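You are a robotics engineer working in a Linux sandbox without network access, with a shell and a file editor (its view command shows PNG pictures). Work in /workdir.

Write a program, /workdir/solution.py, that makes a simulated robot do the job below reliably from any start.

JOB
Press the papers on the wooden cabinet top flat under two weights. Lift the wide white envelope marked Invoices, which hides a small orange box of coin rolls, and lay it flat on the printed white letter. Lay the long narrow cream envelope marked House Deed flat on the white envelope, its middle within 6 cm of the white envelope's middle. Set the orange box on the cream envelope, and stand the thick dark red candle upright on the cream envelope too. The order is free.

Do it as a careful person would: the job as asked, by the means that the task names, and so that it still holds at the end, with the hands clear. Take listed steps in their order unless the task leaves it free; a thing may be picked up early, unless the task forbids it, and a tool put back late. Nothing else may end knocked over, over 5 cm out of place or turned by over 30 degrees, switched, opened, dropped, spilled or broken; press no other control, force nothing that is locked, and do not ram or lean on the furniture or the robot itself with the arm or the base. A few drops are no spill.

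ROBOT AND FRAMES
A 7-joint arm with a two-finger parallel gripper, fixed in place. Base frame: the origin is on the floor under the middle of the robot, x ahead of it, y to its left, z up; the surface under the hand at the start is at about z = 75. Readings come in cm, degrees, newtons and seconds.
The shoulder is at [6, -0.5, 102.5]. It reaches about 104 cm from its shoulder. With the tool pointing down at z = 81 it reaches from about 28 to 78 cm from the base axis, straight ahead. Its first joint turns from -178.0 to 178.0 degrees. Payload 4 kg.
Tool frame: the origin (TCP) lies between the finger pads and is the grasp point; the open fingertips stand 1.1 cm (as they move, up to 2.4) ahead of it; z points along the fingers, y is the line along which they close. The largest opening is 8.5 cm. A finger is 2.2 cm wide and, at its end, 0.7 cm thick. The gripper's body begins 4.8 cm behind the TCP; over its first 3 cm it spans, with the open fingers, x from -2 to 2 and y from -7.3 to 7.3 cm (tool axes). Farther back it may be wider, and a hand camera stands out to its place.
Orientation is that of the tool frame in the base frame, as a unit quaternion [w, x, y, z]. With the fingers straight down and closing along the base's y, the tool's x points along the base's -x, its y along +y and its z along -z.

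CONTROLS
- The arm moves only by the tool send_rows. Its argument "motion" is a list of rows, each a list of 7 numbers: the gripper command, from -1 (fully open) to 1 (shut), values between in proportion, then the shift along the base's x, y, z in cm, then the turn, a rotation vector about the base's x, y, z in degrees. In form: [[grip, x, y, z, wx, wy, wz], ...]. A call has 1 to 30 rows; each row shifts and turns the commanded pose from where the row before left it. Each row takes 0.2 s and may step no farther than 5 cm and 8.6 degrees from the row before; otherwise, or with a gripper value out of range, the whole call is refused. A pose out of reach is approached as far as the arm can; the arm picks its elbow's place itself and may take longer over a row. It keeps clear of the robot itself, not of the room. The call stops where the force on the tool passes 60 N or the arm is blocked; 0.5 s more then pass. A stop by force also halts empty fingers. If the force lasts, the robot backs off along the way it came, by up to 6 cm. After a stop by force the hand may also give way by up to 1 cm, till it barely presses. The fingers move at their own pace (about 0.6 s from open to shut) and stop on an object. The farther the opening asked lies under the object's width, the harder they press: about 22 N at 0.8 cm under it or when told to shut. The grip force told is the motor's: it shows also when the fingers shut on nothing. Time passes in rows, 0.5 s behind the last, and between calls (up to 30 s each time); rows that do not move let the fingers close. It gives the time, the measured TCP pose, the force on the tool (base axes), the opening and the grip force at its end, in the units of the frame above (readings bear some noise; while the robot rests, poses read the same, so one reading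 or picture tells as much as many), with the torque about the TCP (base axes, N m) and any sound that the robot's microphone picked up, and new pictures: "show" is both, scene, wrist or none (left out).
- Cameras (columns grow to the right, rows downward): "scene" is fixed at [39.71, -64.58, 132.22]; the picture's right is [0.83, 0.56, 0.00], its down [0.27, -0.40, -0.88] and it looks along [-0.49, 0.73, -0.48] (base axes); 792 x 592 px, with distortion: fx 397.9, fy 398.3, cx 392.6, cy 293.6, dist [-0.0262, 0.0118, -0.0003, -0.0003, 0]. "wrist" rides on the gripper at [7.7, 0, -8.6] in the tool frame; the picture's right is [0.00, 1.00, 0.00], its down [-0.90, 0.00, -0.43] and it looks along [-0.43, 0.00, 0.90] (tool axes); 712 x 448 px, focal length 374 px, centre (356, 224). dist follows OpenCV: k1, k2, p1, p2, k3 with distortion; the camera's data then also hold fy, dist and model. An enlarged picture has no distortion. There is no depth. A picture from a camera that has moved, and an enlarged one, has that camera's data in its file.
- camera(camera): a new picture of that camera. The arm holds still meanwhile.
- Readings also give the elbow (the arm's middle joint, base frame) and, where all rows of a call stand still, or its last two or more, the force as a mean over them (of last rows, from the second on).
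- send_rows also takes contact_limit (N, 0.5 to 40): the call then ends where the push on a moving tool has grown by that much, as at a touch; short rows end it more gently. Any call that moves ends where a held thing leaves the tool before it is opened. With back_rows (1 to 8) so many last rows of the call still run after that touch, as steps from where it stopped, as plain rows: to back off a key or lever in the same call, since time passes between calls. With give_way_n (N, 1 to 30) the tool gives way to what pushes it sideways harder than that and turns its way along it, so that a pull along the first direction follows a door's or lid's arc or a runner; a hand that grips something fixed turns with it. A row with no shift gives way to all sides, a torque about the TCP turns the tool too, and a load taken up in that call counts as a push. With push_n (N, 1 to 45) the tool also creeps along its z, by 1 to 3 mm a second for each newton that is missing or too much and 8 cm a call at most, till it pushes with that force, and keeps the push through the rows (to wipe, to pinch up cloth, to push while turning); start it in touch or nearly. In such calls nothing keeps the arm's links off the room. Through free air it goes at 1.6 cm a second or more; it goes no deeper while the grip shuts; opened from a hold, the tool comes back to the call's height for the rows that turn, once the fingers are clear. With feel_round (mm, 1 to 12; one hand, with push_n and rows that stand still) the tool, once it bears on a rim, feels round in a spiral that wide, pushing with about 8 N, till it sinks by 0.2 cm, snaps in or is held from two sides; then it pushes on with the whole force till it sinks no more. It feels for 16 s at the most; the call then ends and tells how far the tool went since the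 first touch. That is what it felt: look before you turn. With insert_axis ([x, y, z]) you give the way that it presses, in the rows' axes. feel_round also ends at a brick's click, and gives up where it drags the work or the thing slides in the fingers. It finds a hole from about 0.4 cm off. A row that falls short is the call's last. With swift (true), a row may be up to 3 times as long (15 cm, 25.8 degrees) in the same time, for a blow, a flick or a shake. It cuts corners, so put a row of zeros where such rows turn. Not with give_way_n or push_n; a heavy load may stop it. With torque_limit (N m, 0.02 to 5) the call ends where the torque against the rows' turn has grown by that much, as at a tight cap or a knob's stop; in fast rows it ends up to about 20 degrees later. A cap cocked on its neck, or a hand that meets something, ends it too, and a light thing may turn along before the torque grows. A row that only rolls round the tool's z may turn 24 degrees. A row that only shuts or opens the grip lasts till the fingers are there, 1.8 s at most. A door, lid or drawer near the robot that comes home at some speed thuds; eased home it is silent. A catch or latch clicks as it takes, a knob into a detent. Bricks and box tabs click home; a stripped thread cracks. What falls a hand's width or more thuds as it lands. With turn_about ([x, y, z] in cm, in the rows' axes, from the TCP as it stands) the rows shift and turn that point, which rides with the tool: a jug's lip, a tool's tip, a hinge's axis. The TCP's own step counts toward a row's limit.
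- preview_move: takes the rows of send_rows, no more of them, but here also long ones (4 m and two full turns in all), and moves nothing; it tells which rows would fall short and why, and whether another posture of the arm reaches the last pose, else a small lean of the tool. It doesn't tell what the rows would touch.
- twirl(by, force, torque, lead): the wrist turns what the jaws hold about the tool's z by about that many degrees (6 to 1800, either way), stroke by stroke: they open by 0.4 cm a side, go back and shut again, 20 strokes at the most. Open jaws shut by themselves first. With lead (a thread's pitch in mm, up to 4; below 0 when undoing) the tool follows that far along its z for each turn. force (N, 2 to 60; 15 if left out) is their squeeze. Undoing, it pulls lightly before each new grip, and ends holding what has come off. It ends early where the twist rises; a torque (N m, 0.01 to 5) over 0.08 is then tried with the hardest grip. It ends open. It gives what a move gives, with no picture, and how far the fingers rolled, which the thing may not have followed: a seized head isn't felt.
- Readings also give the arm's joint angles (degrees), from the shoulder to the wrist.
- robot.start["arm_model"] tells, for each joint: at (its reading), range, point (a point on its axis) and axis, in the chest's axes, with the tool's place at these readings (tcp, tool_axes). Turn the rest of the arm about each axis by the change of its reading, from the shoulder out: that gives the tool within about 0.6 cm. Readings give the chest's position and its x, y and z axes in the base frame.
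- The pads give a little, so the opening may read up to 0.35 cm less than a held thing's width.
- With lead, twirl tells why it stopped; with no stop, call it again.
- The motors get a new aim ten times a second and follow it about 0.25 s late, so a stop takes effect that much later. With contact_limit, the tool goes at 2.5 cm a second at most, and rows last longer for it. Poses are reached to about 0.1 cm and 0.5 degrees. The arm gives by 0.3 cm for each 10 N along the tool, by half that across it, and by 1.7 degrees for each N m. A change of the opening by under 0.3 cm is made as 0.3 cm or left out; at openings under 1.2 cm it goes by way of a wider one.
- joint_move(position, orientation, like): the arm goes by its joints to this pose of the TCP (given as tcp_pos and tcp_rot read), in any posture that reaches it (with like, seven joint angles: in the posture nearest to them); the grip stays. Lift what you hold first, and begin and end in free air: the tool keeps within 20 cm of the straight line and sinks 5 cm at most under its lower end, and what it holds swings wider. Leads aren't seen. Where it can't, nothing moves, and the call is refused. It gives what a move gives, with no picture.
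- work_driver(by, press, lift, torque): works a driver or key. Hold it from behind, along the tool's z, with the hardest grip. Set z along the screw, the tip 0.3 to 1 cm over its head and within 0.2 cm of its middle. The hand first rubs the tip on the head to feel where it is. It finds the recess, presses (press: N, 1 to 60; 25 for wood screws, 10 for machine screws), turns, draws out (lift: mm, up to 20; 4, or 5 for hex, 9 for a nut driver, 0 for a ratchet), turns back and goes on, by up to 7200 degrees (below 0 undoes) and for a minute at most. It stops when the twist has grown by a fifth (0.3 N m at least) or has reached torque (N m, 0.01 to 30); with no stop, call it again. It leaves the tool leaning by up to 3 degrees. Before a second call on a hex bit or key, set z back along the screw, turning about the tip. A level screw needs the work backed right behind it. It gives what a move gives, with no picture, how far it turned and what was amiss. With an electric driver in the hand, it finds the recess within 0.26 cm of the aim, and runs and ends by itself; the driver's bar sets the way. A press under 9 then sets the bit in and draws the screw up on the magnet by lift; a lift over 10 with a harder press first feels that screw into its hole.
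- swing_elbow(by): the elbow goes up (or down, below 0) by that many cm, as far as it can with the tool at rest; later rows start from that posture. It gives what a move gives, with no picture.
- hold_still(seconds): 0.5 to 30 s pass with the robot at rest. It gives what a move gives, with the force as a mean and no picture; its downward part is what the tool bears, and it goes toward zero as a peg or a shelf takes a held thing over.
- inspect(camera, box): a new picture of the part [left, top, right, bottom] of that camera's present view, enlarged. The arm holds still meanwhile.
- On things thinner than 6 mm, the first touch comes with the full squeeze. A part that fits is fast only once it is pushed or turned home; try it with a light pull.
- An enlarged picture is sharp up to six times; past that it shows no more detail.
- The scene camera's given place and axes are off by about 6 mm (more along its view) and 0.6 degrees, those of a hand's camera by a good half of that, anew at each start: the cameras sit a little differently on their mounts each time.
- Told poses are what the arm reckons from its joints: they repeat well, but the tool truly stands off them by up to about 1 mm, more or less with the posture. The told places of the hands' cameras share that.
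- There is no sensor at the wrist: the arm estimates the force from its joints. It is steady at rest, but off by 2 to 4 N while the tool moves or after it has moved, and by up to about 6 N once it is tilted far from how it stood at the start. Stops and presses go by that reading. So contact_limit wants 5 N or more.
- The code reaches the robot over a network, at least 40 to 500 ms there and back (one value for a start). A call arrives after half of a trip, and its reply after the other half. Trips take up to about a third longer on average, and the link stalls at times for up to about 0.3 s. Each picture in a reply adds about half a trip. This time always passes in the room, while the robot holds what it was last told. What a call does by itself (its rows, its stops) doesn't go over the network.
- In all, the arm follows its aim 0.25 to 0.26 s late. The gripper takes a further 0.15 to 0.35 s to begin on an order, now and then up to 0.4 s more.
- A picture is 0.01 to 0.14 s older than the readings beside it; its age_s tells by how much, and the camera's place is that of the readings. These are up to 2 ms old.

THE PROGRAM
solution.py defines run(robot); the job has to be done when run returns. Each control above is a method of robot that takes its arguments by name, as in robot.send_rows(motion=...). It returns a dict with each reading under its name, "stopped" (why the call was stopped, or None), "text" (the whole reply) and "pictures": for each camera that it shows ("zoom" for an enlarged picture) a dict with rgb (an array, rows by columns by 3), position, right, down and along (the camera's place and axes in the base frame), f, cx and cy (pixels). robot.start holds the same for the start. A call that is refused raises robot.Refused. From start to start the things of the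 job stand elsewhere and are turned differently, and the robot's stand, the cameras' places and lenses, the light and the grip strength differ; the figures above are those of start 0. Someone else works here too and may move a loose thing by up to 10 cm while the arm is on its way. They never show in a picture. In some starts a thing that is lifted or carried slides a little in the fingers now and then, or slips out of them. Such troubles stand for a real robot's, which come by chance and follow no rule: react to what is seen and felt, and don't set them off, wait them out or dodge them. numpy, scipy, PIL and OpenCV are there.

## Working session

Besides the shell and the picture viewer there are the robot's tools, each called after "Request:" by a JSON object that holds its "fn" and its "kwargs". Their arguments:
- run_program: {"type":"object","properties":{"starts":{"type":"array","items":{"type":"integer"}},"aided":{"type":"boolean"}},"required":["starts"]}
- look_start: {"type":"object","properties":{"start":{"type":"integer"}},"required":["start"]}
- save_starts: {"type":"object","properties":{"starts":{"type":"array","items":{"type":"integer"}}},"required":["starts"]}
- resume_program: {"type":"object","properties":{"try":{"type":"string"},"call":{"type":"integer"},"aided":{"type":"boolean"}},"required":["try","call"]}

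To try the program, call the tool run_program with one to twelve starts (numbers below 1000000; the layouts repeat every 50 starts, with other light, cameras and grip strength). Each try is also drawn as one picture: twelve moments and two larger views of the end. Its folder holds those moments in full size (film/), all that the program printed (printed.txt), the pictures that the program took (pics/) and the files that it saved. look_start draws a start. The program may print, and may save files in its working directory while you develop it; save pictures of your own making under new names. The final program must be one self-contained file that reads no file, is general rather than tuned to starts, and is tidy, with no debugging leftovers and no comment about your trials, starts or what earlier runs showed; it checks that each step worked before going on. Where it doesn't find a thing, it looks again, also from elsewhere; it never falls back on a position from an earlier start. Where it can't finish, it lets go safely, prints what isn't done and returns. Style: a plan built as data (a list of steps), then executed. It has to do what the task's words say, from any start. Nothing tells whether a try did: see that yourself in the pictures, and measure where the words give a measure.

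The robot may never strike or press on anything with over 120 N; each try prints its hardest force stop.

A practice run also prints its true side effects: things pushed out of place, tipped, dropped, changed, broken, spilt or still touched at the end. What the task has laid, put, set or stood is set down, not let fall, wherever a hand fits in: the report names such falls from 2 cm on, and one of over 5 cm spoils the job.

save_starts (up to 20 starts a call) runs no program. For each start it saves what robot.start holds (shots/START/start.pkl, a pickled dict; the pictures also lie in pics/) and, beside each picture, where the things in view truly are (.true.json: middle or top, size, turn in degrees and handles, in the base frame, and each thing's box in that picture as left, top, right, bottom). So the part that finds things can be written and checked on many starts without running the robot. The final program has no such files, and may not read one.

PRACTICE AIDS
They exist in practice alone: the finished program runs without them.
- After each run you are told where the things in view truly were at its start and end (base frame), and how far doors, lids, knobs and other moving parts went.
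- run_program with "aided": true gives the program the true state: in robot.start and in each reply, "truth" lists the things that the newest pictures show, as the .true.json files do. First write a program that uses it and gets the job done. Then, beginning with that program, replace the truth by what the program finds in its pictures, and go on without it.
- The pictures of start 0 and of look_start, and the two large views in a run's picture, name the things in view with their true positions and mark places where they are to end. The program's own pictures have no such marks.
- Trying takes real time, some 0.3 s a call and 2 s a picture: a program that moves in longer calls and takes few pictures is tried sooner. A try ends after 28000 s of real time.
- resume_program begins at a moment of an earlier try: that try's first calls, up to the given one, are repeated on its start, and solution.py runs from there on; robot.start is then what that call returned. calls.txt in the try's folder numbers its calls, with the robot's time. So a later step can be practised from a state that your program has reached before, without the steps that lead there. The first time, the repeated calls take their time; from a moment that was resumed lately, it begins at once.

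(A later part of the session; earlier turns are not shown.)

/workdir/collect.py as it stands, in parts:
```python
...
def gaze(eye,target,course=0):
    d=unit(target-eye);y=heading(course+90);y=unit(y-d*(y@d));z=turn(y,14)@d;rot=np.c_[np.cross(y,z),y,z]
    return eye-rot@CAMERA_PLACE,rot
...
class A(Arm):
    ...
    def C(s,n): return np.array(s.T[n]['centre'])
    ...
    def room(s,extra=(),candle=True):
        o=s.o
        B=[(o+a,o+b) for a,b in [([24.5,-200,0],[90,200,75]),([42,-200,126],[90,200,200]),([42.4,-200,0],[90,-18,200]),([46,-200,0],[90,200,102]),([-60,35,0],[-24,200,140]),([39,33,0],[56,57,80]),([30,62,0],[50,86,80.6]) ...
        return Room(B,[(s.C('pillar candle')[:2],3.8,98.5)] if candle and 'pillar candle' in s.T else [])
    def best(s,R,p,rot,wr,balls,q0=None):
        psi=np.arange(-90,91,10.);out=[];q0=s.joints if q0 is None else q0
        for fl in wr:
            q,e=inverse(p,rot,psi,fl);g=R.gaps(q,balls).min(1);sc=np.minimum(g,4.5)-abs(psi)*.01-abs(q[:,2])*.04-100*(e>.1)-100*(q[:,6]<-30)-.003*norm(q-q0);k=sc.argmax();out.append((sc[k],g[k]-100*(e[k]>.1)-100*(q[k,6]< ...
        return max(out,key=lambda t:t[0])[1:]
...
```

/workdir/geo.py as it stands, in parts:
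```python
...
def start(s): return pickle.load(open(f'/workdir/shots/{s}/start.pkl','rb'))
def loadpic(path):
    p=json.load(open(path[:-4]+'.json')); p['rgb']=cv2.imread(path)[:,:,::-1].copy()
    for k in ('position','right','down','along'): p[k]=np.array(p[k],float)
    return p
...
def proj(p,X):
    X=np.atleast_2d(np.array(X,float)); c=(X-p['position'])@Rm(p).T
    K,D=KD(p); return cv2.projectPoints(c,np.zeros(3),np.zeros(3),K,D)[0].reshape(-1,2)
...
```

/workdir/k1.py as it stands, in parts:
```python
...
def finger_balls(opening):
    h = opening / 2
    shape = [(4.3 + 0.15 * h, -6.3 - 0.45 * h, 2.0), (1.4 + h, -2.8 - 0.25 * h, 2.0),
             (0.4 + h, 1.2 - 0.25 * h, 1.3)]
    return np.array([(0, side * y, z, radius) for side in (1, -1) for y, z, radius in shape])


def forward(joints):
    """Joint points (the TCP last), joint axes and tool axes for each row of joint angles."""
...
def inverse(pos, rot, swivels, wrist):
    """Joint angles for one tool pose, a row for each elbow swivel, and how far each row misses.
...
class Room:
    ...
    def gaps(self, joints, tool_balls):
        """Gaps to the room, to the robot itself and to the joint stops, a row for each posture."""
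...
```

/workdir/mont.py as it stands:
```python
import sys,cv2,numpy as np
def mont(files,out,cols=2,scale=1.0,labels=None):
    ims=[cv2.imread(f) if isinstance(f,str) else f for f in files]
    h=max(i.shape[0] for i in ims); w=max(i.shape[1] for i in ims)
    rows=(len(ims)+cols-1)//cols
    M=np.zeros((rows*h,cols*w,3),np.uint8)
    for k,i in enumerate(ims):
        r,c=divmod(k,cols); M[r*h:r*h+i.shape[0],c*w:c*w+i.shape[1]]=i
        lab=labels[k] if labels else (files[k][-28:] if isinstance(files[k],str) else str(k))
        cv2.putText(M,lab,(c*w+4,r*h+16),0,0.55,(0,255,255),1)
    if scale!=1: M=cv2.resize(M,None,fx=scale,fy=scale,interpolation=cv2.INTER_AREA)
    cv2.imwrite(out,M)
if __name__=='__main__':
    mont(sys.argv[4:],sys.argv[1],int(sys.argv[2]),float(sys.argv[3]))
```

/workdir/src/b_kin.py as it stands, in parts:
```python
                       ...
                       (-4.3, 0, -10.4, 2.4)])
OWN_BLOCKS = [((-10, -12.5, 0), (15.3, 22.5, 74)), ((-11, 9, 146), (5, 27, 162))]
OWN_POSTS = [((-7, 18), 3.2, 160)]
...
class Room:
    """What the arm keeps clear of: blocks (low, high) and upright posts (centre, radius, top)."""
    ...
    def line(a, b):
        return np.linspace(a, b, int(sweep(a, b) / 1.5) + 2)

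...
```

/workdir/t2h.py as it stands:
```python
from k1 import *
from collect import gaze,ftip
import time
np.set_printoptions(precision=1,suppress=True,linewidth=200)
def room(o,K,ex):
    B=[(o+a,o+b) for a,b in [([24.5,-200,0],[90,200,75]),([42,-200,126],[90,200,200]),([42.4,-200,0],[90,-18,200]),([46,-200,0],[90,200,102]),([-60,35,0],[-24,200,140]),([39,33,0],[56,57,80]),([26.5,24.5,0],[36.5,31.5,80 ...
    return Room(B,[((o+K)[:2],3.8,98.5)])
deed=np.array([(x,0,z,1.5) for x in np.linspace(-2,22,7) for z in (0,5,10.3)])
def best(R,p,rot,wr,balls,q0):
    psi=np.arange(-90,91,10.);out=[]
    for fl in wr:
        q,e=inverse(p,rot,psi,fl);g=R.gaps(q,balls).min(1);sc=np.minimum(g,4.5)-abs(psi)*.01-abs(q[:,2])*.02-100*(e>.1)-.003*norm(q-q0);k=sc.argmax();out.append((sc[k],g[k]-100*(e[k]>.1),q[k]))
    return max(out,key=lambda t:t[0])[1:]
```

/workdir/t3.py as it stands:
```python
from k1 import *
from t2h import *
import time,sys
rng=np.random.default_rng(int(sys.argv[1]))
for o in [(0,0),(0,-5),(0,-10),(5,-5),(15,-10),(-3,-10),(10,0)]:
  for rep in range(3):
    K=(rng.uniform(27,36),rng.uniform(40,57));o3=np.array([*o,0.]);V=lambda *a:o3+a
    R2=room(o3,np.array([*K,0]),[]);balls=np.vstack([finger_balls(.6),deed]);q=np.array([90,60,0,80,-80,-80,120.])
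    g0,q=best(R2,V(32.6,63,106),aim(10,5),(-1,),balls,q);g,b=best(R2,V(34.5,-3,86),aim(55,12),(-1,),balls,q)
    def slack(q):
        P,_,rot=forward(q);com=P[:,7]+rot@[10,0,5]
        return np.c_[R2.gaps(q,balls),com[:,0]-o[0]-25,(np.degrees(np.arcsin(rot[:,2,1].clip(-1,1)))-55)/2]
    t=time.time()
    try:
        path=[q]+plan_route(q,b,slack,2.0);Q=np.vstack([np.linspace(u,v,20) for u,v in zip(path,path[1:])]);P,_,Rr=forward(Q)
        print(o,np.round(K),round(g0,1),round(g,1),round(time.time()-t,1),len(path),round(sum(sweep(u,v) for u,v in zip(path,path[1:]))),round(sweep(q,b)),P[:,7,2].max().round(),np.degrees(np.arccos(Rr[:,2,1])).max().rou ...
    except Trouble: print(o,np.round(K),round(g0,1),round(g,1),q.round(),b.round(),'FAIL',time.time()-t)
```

Request:
{"fn": "run_program", "kwargs": {"starts": [0,1,2,3,4,5,6,7], "aided": true}}

```text
start 0: the program ran to its end; ended at 17 s after 5 calls; force stops 0; side effects: none; picture: runs/012_start0/film.png
truly, at the start (base frame, cm): invoice envelope middle [31.5, 28.0, 80.3], turned 0.0 degrees; letter middle [33.5, 5.0, 75.0], its own corners [[27.7, -6.5, 75.0], [41.6, -5.0, 75.0], [39.3, 16.5, 75.0], [25.4, 15.0, 75.0]], 100% lying open; deed envelope middle [37.5, 73.0, 80.9], turned 90.0 degrees; coin roll box middle [31.5, 28.0, 77.5], turned 90.0 degrees; pillar candle middle [30.4, 53.3, 86.2], turned -31.0 degrees; framed lake photo middle [54.5, 2.8, 88.3], turned -97.0 degrees; hutch fourth door middle [42.8, 1.2, 151.0], turned to 0.0 degrees (shut 0.0, open 95.0); pale blue award panel middle [53.1, -12.4, 87.7], turned -100.0 degrees; small framed photo middle [52.0, 36.7, 86.2], turned -85.0 degrees
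truly, at the end (base frame, cm): invoice envelope middle [31.5, 28.0, 80.3], turned 0.0 degrees; letter middle [33.5, 5.0, 75.0], its own corners [[27.7, -6.5, 75.0], [41.6, -5.0, 75.0], [39.3, 16.5, 75.0], [25.4, 15.0, 75.0]], 100% lying open; deed envelope middle [37.5, 73.0, 80.9], turned 90.0 degrees; coin roll box middle [31.5, 28.0, 77.5], turned 90.0 degrees; pillar candle middle [30.4, 53.3, 86.2], turned -31.0 degrees; black award plaque middle [48.5, 48.9, 86.2], turned -92.0 degrees; small framed photo middle [52.0, 36.7, 86.2], turned -85.0 degrees; book middle [47.2, 44.8, 78.7], turned -93.0 degrees; book middle [40.2, 73.6, 79.8], turned -74.0 degrees; book middle [40.1, 73.5, 78.1], turned -71.0 degrees; book middle [46.9, 45.2, 76.2], turned -93.0 degrees; hutch third door middle [42.8, 40.6, 151.0], turned to 0.0 degrees (shut 0.0, open 95.0)
truly, parts that move: hutch fourth door turns from 0 (shut) to 95 (open) degrees: 0 at the start, 0 to 0 on the way, 0 at the end; hutch third door turns from 0 (shut) to 95 (open) degrees: 0 at the start, 0 to 0 on the way, 0 at the end
FAIL survey the arm finds no free way

start 1: the program ran to its end; ended at 346 s after 172 calls; force stops 0; side effects: none; picture: runs/012_start1/film.png
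truly, at the start (base frame, cm): invoice envelope middle [31.5, 18.0, 80.3], turned 0.0 degrees; letter middle [33.5, -5.0, 75.0], its own corners [[27.7, -16.5, 75.0], [41.6, -15.0, 75.0], [39.3, 6.5, 75.0], [25.4, 5.0, 75.0]], 100% lying open; deed envelope middle [37.5, 63.0, 80.9], turned 90.0 degrees; coin roll box middle [31.5, 18.0, 77.5], turned 90.0 degrees; pillar candle middle [30.0, 44.2, 86.2], turned 11.0 degrees; chair backrest middle [-30.8, 51.5, 91.7], turned to -0.0 degrees (shut 0.0, open 25.0)
truly, at the end (base frame, cm): invoice envelope middle [33.1, -5.5, 75.4], turned -2.0 degrees; letter middle [33.4, -5.0, 75.0], its own corners [[27.4, -16.3, 75.0], [41.4, -15.1, 75.0], [39.4, 6.4, 75.0], [25.5, 5.2, 75.0]], 100% lying open; deed envelope middle [33.1, -5.4, 76.0], turned 135.0 degrees; coin roll box middle [36.6, -9.1, 78.8], turned 44.0 degrees; pillar candle middle [29.1, -1.5, 87.6], turned 11.0 degrees; pale blue award panel middle [53.1, -22.4, 87.7], turned -100.0 degrees; framed lake photo middle [54.5, -7.2, 88.3], turned -97.0 degrees
truly, parts that move: chair backrest turns from 0 (shut) to 25 (open) degrees: -0 at the start, -0 to -0 on the way, -0 at the end; hutch fourth door turns from 0 (shut) to 95 (open) degrees: 0 at the start, 0 to 0 on the way, 0 at the end; hutch third door turns from 0 (shut) to 95 (open) degrees: 0 at the start, 0 to 0 on the way, 0 at the end; hutch second door turns from 0 (shut) to 95 (open) degrees: 0 at the start, 0 to 0 on the way, 0 at the end; lateral file upper drawer slides from 0 (shut) to 360 (open) mm: 0 at the start, 0 to 0 on the way, 0 at the end
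pinched [0.  0.1 9.6] 0.71
pinched [9.  0.1 6.7] 0.6
skip box [29.8 18.  99.5] 2.2
skip candle [ 24.1  36.1 115.5] 1.2
DONE 345.6

start 2: the program ran to its end; ended at 325 s after 153 calls; force stops 0; side effects: none; picture: runs/012_start2/film.png
truly, at the start (base frame, cm): invoice envelope middle [31.5, 23.0, 80.3], turned 0.0 degrees; letter middle [33.5, 0.0, 75.0], its own corners [[27.7, -11.5, 75.0], [41.6, -10.0, 75.0], [39.3, 11.5, 75.0], [25.4, 10.0, 75.0]], 100% lying open; deed envelope middle [37.5, 68.0, 80.9], turned 90.0 degrees; pillar candle middle [28.4, 44.2, 86.2], turned -132.0 degrees; black award plaque middle [48.5, 43.9, 86.2], turned -92.0 degrees; small framed photo middle [52.0, 31.7, 86.2], turned -85.0 degrees; book middle [47.2, 39.8, 78.7], turned -93.0 degrees
truly, at the end (base frame, cm): invoice envelope middle [32.9, -0.5, 75.4], turned 0.0 degrees; letter middle [33.5, -0.2, 75.0], its own corners [[27.5, -11.6, 75.0], [41.5, -10.3, 75.0], [39.5, 11.2, 75.0], [25.5, 9.9, 75.0]], 100% lying open; deed envelope middle [32.9, -0.5, 76.0], turned 135.0 degrees; coin roll box middle [36.3, -4.1, 78.8], turned 44.0 degrees; pillar candle middle [28.4, 44.2, 86.2], turned -132.0 degrees; black award plaque middle [48.5, 43.9, 86.2], turned -92.0 degrees; small framed photo middle [52.0, 31.7, 86.2], turned -85.0 degrees; book middle [47.2, 39.8, 78.7], turned -93.0 degrees; book middle [46.9, 40.2, 76.2], turned -93.0 degrees; book middle [40.2, 68.6, 79.8], turned -74.0 degrees
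truly, parts that move: hutch fourth door turns from 0 (shut) to 95 (open) degrees: 0 at the start, 0 to 0 on the way, 0 at the end; hutch third door turns from 0 (shut) to 95 (open) degrees: 0 at the start, 0 to 0 on the way, 0 at the end; lateral file upper drawer slides from 0 (shut) to 360 (open) mm: 0 at the start, 0 to 0 on the way, 0 at the end; hutch second door turns from 0 (shut) to 95 (open) degrees: 0 at the start, 0 to 0 on the way, 0 at the end
skip invoice [ 23.   20.2 107.9] 1.5
pinched [0.  0.  9.6] 0.69
pinched [8.8 0.1 6.6] 0.6
MOVED box 279.6 coin roll box [31.5, 23.0, 77.5] [30.8, 28.6, 77.5] 90.0 89.0 tcp [31.5 23.  82.5]
SLID carry 297.2 coin roll box [-0.  -0.1  1.3] [36.2, -4.1, 79.6] 0 6.92 23.4
FAIL candle the arm finds no free way

start 3: the program ran to its end; ended at 352 s after 179 calls; force stops 0; side effects: none; picture: runs/012_start3/film.png
truly, at the start (base frame, cm): invoice envelope middle [31.5, 28.0, 80.3], turned 0.0 degrees; letter middle [33.5, 5.0, 75.0], its own corners [[27.7, -6.5, 75.0], [41.6, -5.0, 75.0], [39.3, 16.5, 75.0], [25.4, 15.0, 75.0]], 100% lying open; deed envelope middle [37.5, 73.0, 80.9], turned 90.0 degrees; coin roll box middle [31.5, 28.0, 77.5], turned 90.0 degrees; pillar candle middle [32.7, 50.6, 86.2], turned 180.0 degrees; small framed photo middle [52.0, 36.7, 86.2], turned -85.0 degrees; black award plaque middle [48.5, 48.9, 86.2], turned -92.0 degrees
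truly, at the end (base frame, cm): invoice envelope middle [33.1, 5.5, 75.4], turned -2.0 degrees; letter middle [33.3, 5.5, 75.0], its own corners [[27.2, -5.9, 75.0], [41.1, -4.7, 75.0], [39.4, 16.8, 75.0], [25.4, 15.6, 75.0]], 100% lying open; deed envelope middle [33.5, 5.3, 76.0], turned 138.0 degrees; coin roll box middle [37.3, 1.9, 78.8], turned 47.0 degrees; pillar candle middle [29.3, 8.9, 87.6], turned 180.0 degrees; pale blue award panel middle [53.1, -12.4, 87.7], turned -100.0 degrees; framed lake photo middle [54.5, 2.8, 88.3], turned -97.0 degrees
truly, parts that move: hutch third door turns from 0 (shut) to 95 (open) degrees: 0 at the start, 0 to 0 on the way, 0 at the end; hutch fourth door turns from 0 (shut) to 95 (open) degrees: 0 at the start, 0 to 0 on the way, 0 at the end; hutch second door turns from 0 (shut) to 95 (open) degrees: 0 at the start, 0 to 0 on the way, 0 at the end; lateral file upper drawer slides from 0 (shut) to 360 (open) mm: 0 at the start, 0 to 0 on the way, 0 at the end
pinched [0.  0.1 9.7] 0.72
skip deed [ 25.8  70.1 105.9] -111.6
pinched [9.  0.1 6.7] 0.6
DONE 351.9

start 4: the program ran to its end; ended at 416 s after 196 calls; force stops 0; side effects: none; picture: runs/012_start4/film.png
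truly, at the start (base frame, cm): invoice envelope middle [46.5, 18.0, 80.3], turned 0.0 degrees; letter middle [48.5, -5.0, 75.0], its own corners [[42.7, -16.5, 75.0], [56.6, -15.0, 75.0], [54.3, 6.5, 75.0], [40.4, 5.0, 75.0]], 100% lying open; deed envelope middle [52.5, 63.0, 80.9], turned 90.0 degrees; pillar candle middle [46.0, 40.7, 86.2], turned -139.0 degrees; framed lake photo middle [69.5, -7.2, 88.3], turned -97.0 degrees; pale blue award panel middle [68.1, -22.4, 87.7], turned -100.0 degrees; small framed photo middle [67.0, 26.7, 86.2], turned -85.0 degrees
truly, at the end (base frame, cm): invoice envelope middle [48.2, -4.3, 75.4], turned -1.0 degrees; letter middle [48.4, -4.8, 75.0], its own corners [[42.5, -16.2, 75.0], [56.4, -14.9, 75.0], [54.4, 6.6, 75.0], [40.4, 5.3, 75.0]], 100% lying open; deed envelope middle [48.4, -4.6, 76.0], turned 139.0 degrees; coin roll box middle [52.0, -7.9, 78.8], turned 48.0 degrees; pillar candle middle [44.1, -0.8, 87.6], turned -139.0 degrees; pale blue award panel middle [68.1, -22.4, 87.7], turned -100.0 degrees; framed lake photo middle [69.5, -7.2, 88.3], turned -97.0 degrees
truly, parts that move: chair backrest turns from 0 (shut) to 25 (open) degrees: -0 at the start, -0 to -0 on the way, -0 at the end; lateral file upper drawer slides from 0 (shut) to 360 (open) mm: 0 at the start, 0 to 0 on the way, 0 at the end; hutch fourth door turns from 0 (shut) to 95 (open) degrees: 0 at the start, 0 to 0 on the way, 0 at the end
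pinched [-0.1  0.1  9.8] 0.72
skip invoice2 [ 38.5   4.6 105.6] 2.5
pinched [8.9 0.1 6.7] 0.6
SLID carry 228.7 deed envelope [ 0.3 -0.1 -0.3] [44.2, 1.0, 100.2] 10 0.6 22.1
SLID carry 311.9 coin roll box [-0.  -0.1  0.5] [51.9, -7.7, 80.3] 1 6.88 22.4
SLID lift 354.6 pillar candle [-0.2 -0.1  3. ] [46.1, 40.5, 86.3] 0 6.48 23.0
SLID lift 370.7 pillar candle [0.  0.  0.7] [46.1, 40.6, 88.5] 0 6.48 22.5
SLID carry 376.4 pillar candle [-0.1 -0.   0.6] [44.0, -0.8, 87.9] 0 6.48 23.4
skip end [ 40.3   3.5 110.4] 2.3
DONE 415.2

start 5: the program ran to its end; ended at 355 s after 184 calls; force stops 0; side effects: none; picture: runs/012_start5/film.png
truly, at the start (base frame, cm): invoice envelope middle [31.5, 28.0, 80.3], turned 0.0 degrees; letter middle [33.5, 5.0, 75.0], its own corners [[27.7, -6.5, 75.0], [41.6, -5.0, 75.0], [39.3, 16.5, 75.0], [25.4, 15.0, 75.0]], 100% lying open; deed envelope middle [37.5, 73.0, 80.9], turned 90.0 degrees; pillar candle middle [32.2, 53.6, 86.2], turned -83.0 degrees; hutch third door middle [42.8, 40.6, 151.0], turned to 0.0 degrees (shut 0.0, open 95.0)
truly, at the end (base frame, cm): invoice envelope middle [33.0, 5.3, 75.4], turned -1.0 degrees; letter middle [33.5, 4.9, 75.0], its own corners [[27.5, -6.5, 75.0], [41.4, -5.2, 75.0], [39.4, 16.3, 75.0], [25.5, 15.1, 75.0]], 100% lying open; deed envelope middle [33.4, 5.1, 76.0], turned 138.0 degrees; coin roll box middle [37.2, 1.9, 78.8], turned 48.0 degrees; pillar candle middle [29.1, 9.2, 87.6], turned -83.0 degrees; pale blue award panel middle [53.1, -12.4, 87.7], turned -100.0 degrees; framed lake photo middle [54.5, 2.8, 88.3], turned -97.0 degrees
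truly, parts that move: hutch third door turns from 0 (shut) to 95 (open) degrees: 0 at the start, 0 to 0 on the way, 0 at the end; hutch fourth door turns from 0 (shut) to 95 (open) degrees: 0 at the start, 0 to 0 on the way, 0 at the end; hutch second door turns from 0 (shut) to 95 (open) degrees: 0 at the start, 0 to 0 on the way, 0 at the end; lateral file upper drawer slides from 0 (shut) to 360 (open) mm: 0 at the start, 0 to 0 on the way, 0 at the end
pinched [0.1 0.1 9.6] 0.72
skip deed [ 25.8  70.1 105.9] -111.6
pinched [ 9.  -0.   6.7] 0.61
DONE 355.2

start 6: the program ran to its end; ended at 324 s after 175 calls; force stops 0; side effects: none; picture: runs/012_start6/film.png
truly, at the start (base frame, cm): invoice envelope middle [36.5, 23.0, 80.3], turned 0.0 degrees; letter middle [38.5, 0.0, 75.0], its own corners [[32.7, -11.5, 75.0], [46.6, -10.0, 75.0], [44.3, 11.5, 75.0], [30.4, 10.0, 75.0]], 100% lying open; deed envelope middle [42.5, 68.0, 80.9], turned 90.0 degrees; pillar candle middle [33.4, 47.2, 86.2], turned 58.0 degrees; small framed photo middle [57.0, 31.7, 86.2], turned -85.0 degrees; black award plaque middle [53.5, 43.9, 86.2], turned -92.0 degrees; framed lake photo middle [59.5, -2.2, 88.3], turned -97.0 degrees; book middle [52.2, 39.8, 78.7], turned -93.0 degrees; book middle [51.9, 40.2, 76.2], turned -93.0 degrees; hutch third door middle [47.8, 35.6, 151.0], turned to 0.0 degrees (shut 0.0, open 95.0); framed city print middle [75.5, 40.0, 93.0], turned -90.0 degrees
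truly, at the end (base frame, cm): invoice envelope middle [38.2, -0.9, 75.4], turned -2.0 degrees; letter middle [38.5, -0.1, 75.0], its own corners [[32.4, -11.5, 75.0], [46.4, -10.2, 75.0], [44.5, 11.3, 75.0], [30.6, 10.1, 75.0]], 100% lying open; deed envelope middle [38.2, -0.9, 76.0], turned 135.0 degrees; coin roll box middle [41.7, -4.3, 78.9], turned 45.0 degrees; pillar candle middle [34.1, 3.2, 87.6], turned 59.0 degrees; pale blue award panel middle [58.1, -17.4, 87.7], turned -100.0 degrees; framed lake photo middle [59.5, -2.2, 88.3], turned -97.0 degrees
truly, parts that move: hutch third door turns from 0 (shut) to 95 (open) degrees: 0 at the start, 0 to 0 on the way, 0 at the end; hutch fourth door turns from 0 (shut) to 95 (open) degrees: 0 at the start, 0 to 0 on the way, 0 at the end; hutch second door turns from 0 (shut) to 95 (open) degrees: 0 at the start, 0 to 0 on the way, 0 at the end; lateral file upper drawer slides from 0 (shut) to 360 (open) mm: 0 at the start, 0 to 0 on the way, 0 at the end
skip invoice [ 28.   20.2 107.9] 1.8
pinched [0.  0.1 9.5] 0.72
pinched [8.9 0.1 6.6] 0.6
DONE 324.1

start 7: the program ran to its end; ended at 214 s after 99 calls; force stops 0; side effects: deed is still touched; deed doesn't lie flat; deed does not stay where it was left; picture: runs/012_start7/film.png
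truly, at the start (base frame, cm): invoice envelope middle [36.5, 23.0, 80.3], turned 0.0 degrees; letter middle [38.5, 0.0, 75.0], its own corners [[32.7, -11.5, 75.0], [46.6, -10.0, 75.0], [44.3, 11.5, 75.0], [30.4, 10.0, 75.0]], 100% lying open; deed envelope middle [42.5, 68.0, 80.9], turned 90.0 degrees; coin roll box middle [36.5, 23.0, 77.5], turned 90.0 degrees; pillar candle middle [32.7, 39.6, 86.2], turned -74.0 degrees; framed lake photo middle [59.5, -2.2, 88.3], turned -97.0 degrees; small framed photo middle [57.0, 31.7, 86.2], turned -85.0 degrees; hutch fourth door middle [47.8, -3.8, 151.0], turned to 0.0 degrees (shut 0.0, open 95.0); black award plaque middle [53.5, 43.9, 86.2], turned -92.0 degrees
truly, at the end (base frame, cm): invoice envelope middle [37.9, -0.2, 75.4], turned 0.0 degrees; letter middle [38.6, 0.2, 75.0], its own corners [[32.8, -11.3, 75.0], [46.7, -9.7, 75.0], [44.3, 11.7, 75.0], [30.4, 10.2, 75.0]], 100% lying open; deed envelope middle [69.9, 39.9, 116.4], turned 134.0 degrees; coin roll box middle [36.5, 23.0, 77.5], turned 90.0 degrees; pillar candle middle [32.7, 39.6, 86.2], turned -74.0 degrees; framed city print middle [75.5, 40.0, 93.0], turned -90.0 degrees; small framed photo middle [57.0, 31.7, 86.2], turned -85.0 degrees; black award plaque middle [53.5, 43.9, 86.2], turned -92.0 degrees; hutch third door middle [47.8, 35.6, 151.0], turned to 0.0 degrees (shut 0.0, open 95.0)
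truly, parts that move: hutch fourth door turns from 0 (shut) to 95 (open) degrees: 0 at the start, 0 to 0 on the way, 0 at the end; hutch third door turns from 0 (shut) to 95 (open) degrees: 0 at the start, 0 to 0 on the way, 0 at the end; hutch second door turns from 0 (shut) to 95 (open) degrees: 0 at the start, 0 to 0 on the way, 0 at the end; lateral file upper drawer slides from 0 (shut) to 360 (open) mm: 0 at the start, 0 to 0 on the way, 0 at the end
skip invoice [ 28.   20.2 107.9] 1.8
pinched [0.1 0.1 9.6] 0.68
pinched [8.9 0.1 6.6] 0.61
SLID carry 213.1 deed envelope [ 1.7  0.  -6.6] [69.9, 40.0, 116.4] 27 0.68 40.5
FAIL carry lost {'name': 'deed envelope', 'centre': [69.9, 39.9, 116.4], 'size': [24.0, 10.5, 0.6], 'yaw': 134.0, 'tilt': 27, 'foot_top_z': [110.3, 122.4]}
```

```bash
cd /workdir; cat > t4.py <<'E'
from k1 import *
from t2h import room
from collect import gaze,A
np.set_printoptions(precision=1,suppress=True,linewidth=200)
o3=np.zeros(3);R=room(o3,np.array([30.4,53.3,0]),[([23,17,0],[60,86,81.5])]);fb=finger_balls(8.5)
q0=np.array([4,1,-14,86,0,93,162.])
for eye,t,c in (((14,48,118),(38,62,80),15),((14,30,120),(38,32,78),-20),((16,12,120),(38,4,75),-15)):
    p,rot=gaze(np.array(eye,float),np.array(t,float),c)
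    g,q=A.best(None,R,p,rot,(1,),fb,q0);print(g,q,forward(q[None])[0][0,[3,5]].ravel());q0=q
    psi=np.arange(-90,91,15.);Q,e=inverse(p,rot,psi,1);G=R.gaps(Q,fb)
    for a,b,c in zip(psi,Q,G): print('   ',a,b.round(),c.min().round(1),c.argmin())
E
python3 t4.py
```

```text
4.285241101565683 [ 55.2  24.2 -40.2  70.6  34.1  77.5 104.1] [ 16.2  13.5 141.   14.1  44.8 141.4]
    -90.0 [-61. -55. -65.  73. -62.  97. 168.] -6.6 2
    -75.0 [-58. -47. -76.  73. -51.  88. 163.] -7.3 3
    -60.0 [-57. -39. -89.  73. -39.  81. 156.] -6.9 3
    -45.0 [121.  32.  76.  73. -26.  75. 147.] -5.3 5
    -30.0 [114.  25.  57.  73. -12.  72. 137.] -4.4 5
    -15.0 [100.  21.  32.  73.   2.  71. 126.] -1.5 4
    0.0 [ 80.  20.   0.  72.  16.  72. 117.] -1.3 5
    15.0 [ 60.  22. -31.  71.  30.  76. 107.] 2.5 5
    30.0 [ 48.  28. -56.  70.  43.  82.  99.] 7.9 5
    45.0 [ 43.  35. -73.  70.  55.  89.  92.] 10.4 4
    60.0 [ 41.  42. -88.  70.  66.  97.  87.] 7.3 4
    75.0 [-138.  -50.   80.   70.   77.  106.   84.] 6.9 4
    90.0 [-135.  -57.   69.   70.   87.  116.   82.] 0.8 73
5.181085034937266 [144.7 -12.2  62.   97.1  26.3  80.5  79.4] [ 13.3  -4.1 143.7  16.3  27.2 143.1]
    -90.0 [-50. -49. -42. 100. -42. 100. 164.] -5.7 3
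    -75.0 [-41. -42. -47. 100. -36.  92. 155.] -5.7 6
    -60.0 [-32. -35. -51. 100. -28.  85. 144.] -4.8 6
    -45.0 [-22. -27. -53. 100. -19.  79. 133.] -0.8 8
    -30.0 [ -9. -20. -52. 100.  -9.  76. 122.] -1.3 7
    -15.0 [  7. -13. -45. 100.  -1.  75. 112.] -2.0 7
    0.0 [69. -6.  3. 98. 13. 75. 97.] 1.0 7
    15.0 [135. -10.  56.  97.  23.  79.  84.] 4.1 7
    30.0 [158. -18.  66.  97.  33.  85.  71.] 5.3 11
    45.0 [170. -27.  64.  97.  42.  93.  59.] 4.7 68
    60.0 [180. -36.  60.  97.  49. 102.  49.] -4.8 68
    75.0 [-171.  -44.   55.   97.   54.  112.   40.] 1.1 4
    90.0 [-163.  -51.   49.   97.   58.  122.   32.] -5.5 73
4.622629239972592 [ 44.8 -19.4   5.  107.   13.9  86.6 124. ] [ -3.5 -10.2 142.2  20.1  10.5 143.5]
    -90.0 [ -65.  -47.  -28.  108.  -25.  100. -160.] -4.7 3
    -75.0 [ -53.  -41.  -30.  108.  -20.   95. -172.] -7.2 3
    -60.0 [-41. -36. -30. 108. -14.  90. 176.] -4.1 6
    -45.0 [-26. -30. -28. 108.  -8.  87. 163.] -0.3 8
    -30.0 [ -8. -25. -22. 108.  -1.  85. 151.] -0.0 8
    -15.0 [ 15. -21. -11. 107.   6.  85. 138.] 2.0 8
    0.0 [ 45. -19.   5. 107.  14.  87. 124.] 4.6 8
    15.0 [ 75. -21.  22. 106.  21.  90. 110.] 7.1 8
    30.0 [100. -25.  34. 106.  27.  95.  97.] 9.3 8
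    45.0 [120. -30.  39. 106.  32. 101.  84.] 9.7 11
    60.0 [136. -36.  40. 106.  35. 109.  71.] 8.2 73
    75.0 [149. -42.  39. 106.  37. 117.  58.] 0.4 73
    90.0 [162. -48.  36. 106.  37. 124.  45.] -7.5 73
```

```bash
cd /workdir; cat > t5.py <<'E'
from geo import *
from mont import mont
import itertools
ims=[];labs=[]
for s in range(30):
    p=loadpic(f'shots/{s}/pics/000_scene.png')
    uv=proj(p,[[-3,18,154]])[0];d=(np.array([-3,18,154])-p['position'])@p['along']
    if d>20 and 30<uv[0]<760 and 20<uv[1]<560:
        im=p['rgb'][:,:,::-1].copy();C=np.array(list(itertools.product((-11,5),(9,27),(146,162))),float);U=proj(p,C)
        im=(255*(im/255.)**.7).astype(np.uint8)
        for i in range(8):
            for j in range(i):
                if (C[i]!=C[j]).sum()==1: cv2.line(im,tuple(U[i].astype(int).tolist()),tuple(U[j].astype(int).tolist()),(0,255,0),1)
        ims.append(im);labs.append(f"{s} {p['position'].round()}")
print(labs)
if ims: mont(ims[:4],'v/a.png',2,1,labs)
E
python3 t5.py
```

```text
['1 [ 40. -64. 148.]', '3 [ 40. -64. 132.]', '18 [ 22. -65. 148.]', '19 [ 40. -65. 148.]', '20 [ 40. -65. 132.]', '22 [ 40. -65. 148.]', '27 [ 40. -64. 132.]']
```

View /workdir/v/a.png

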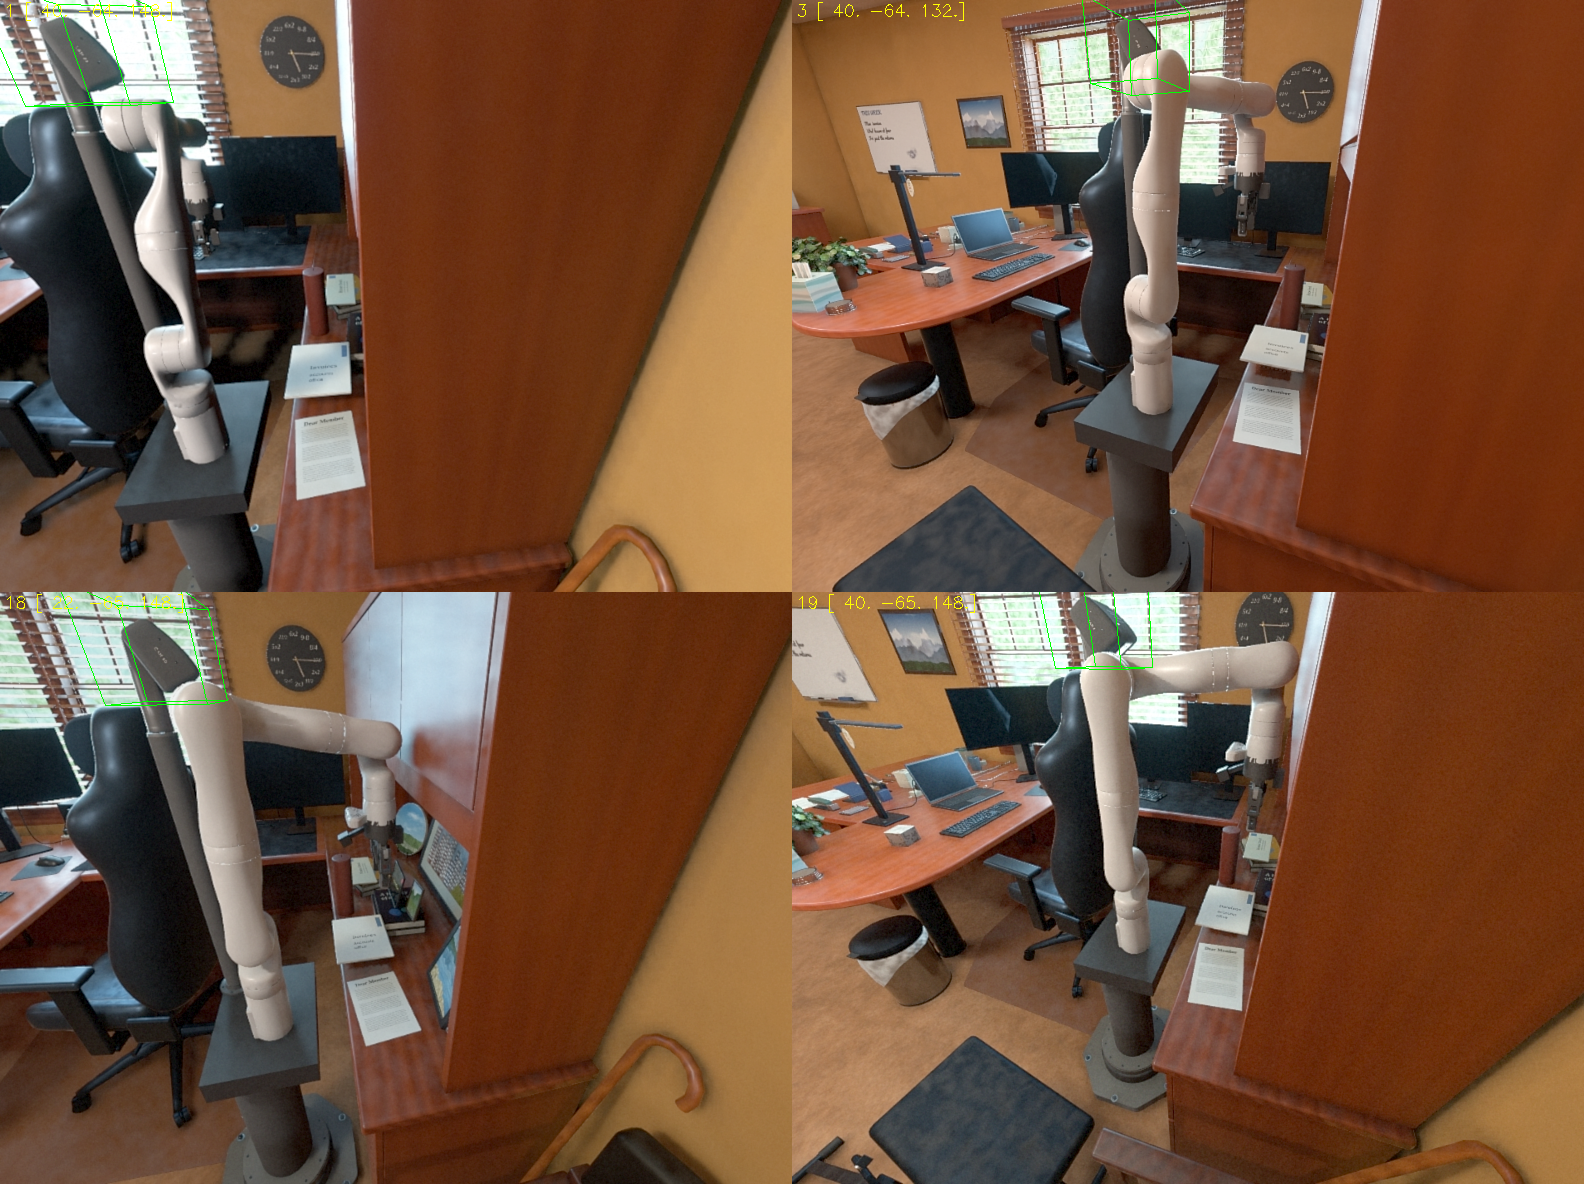

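```bash
cd /workdir; sed -i 's/((-11, 9, 146), (5, 27, 162))/((-10, 13, 149), (0.5, 23, 161))/' src/b_kin.py; cat src/a_base.py src/b_kin.py src/d_arm.py > k1.py
sed -i 's/(\[46,-200,0\],\[90,200,102\]),/([46,-200,0],[90,200,102]),([54,-200,0],[90,200,200]),/' collect.py t2h.py; python3 t4.py | grep -v '^  '; python3 - <<'E'
from k1 import *
import pickle
R=Room([],[])
print([round(R.gaps(np.array([pickle.load(open(f'shots/{s}/start.pkl','rb'))['joint angles']]),finger_balls(8.5)).min(),1) for s in range(30)])
E
python3 t3.py 2
```

```text
3.7025929604758794 [ 79.6  19.6   0.   71.6  15.6  72.1 116.5] [  9.1  13.8 142.1  14.1  44.8 141.4]
7.232902119355363 [69.  -6.4  3.2 98.4 12.8 75.4 96.7] [  4.8  -4.5 144.3  17.1  24.4 143.1]
11.162562293610463 [ 44.8 -19.4   5.  107.   13.9  86.6 124. ] [ -3.5 -10.2 142.2  20.1  10.5 143.5]
[np.float64(7.7), np.float64(1.7), np.float64(5.3), np.float64(5.9), np.float64(13.3), np.float64(5.3), np.float64(11.2), np.float64(16.7), np.float64(2.8), np.float64(7.3), np.float64(7.7), np.float64(6.6), np.float64(8.9), np.float64(7.4), np.float64(4.4), np.float64(-0.2), np.float64(5.5), np.float64(7.5), np.float64(7.9), np.float64(7.7), np.float64(3.3), np.float64(4.4), np.float64(7.5), np.float64(2.9), np.float64(18.6), np.float64(7.3), np.float64(6.1), np.float64(4.2), np.float64(4.6), np.float64(6.6)]
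(0, 0) [29. 45.] 2.8 2.6 17.1 11 125 112 118.0 30.0
(0, 0) [34. 42.] 2.8 2.6 18.4 14 127 112 118.0 29.0
(0, 0) [32. 52.] 2.8 2.6 16.8 8 124 112 118.0 30.0
(0, -5) [29. 41.] 2.8 2.6 15.0 12 126 113 117.0 31.0
(0, -5) [29. 51.] 2.8 2.6 12.3 11 125 113 117.0 30.0
(0, -5) [32. 43.] 2.8 2.6 12.0 10 122 113 117.0 31.0
(0, -10) [31. 51.] 2.8 2.5 9.1 14 124 114 119.0 28.0
(0, -10) [31. 51.] 2.8 2.5 8.5 11 124 114 115.0 21.0
(0, -10) [36. 52.] 2.8 2.5 9.4 13 122 114 116.0 27.0
(5, -5) [31. 43.] 2.8 2.6 6.9 11 113 105 112.0 21.0
(5, -5) [30. 49.] 2.8 2.6 7.5 14 112 105 116.0 29.0
(5, -5) [35. 53.] 2.8 2.6 9.5 13 114 105 117.0 31.0
(15, -10) [30. 56.] 2.8 2.6 5.3 9 100 92 112.0 23.0
(15, -10) [31. 52.] 2.8 2.6 6.2 10 97 92 114.0 30.0
(15, -10) [28. 42.] 2.8 2.6 10.0 10 107 92 118.0 23.0
(-3, -10) [29. 55.] 2.8 -0.5 12.2 11 124 114 118.0 30.0
(-3, -10) [33. 54.] 2.8 -0.5 11.7 12 125 114 119.0 27.0
(-3, -10) [33. 47.] 2.8 -0.5 12.7 12 125 114 118.0 31.0
(10, 0) [32. 50.] 2.8 2.6 7.8 9 105 96 115.0 28.0
(10, 0) [35. 47.] 2.8 2.6 12.1 9 117 96 114.0 27.0
(10, 0) [35. 50.] 2.8 2.6 12.5 10 115 96 114.0 28.0
```

```bash
cd /workdir; cp collect.py solution.py
```

```text
(no output)
```

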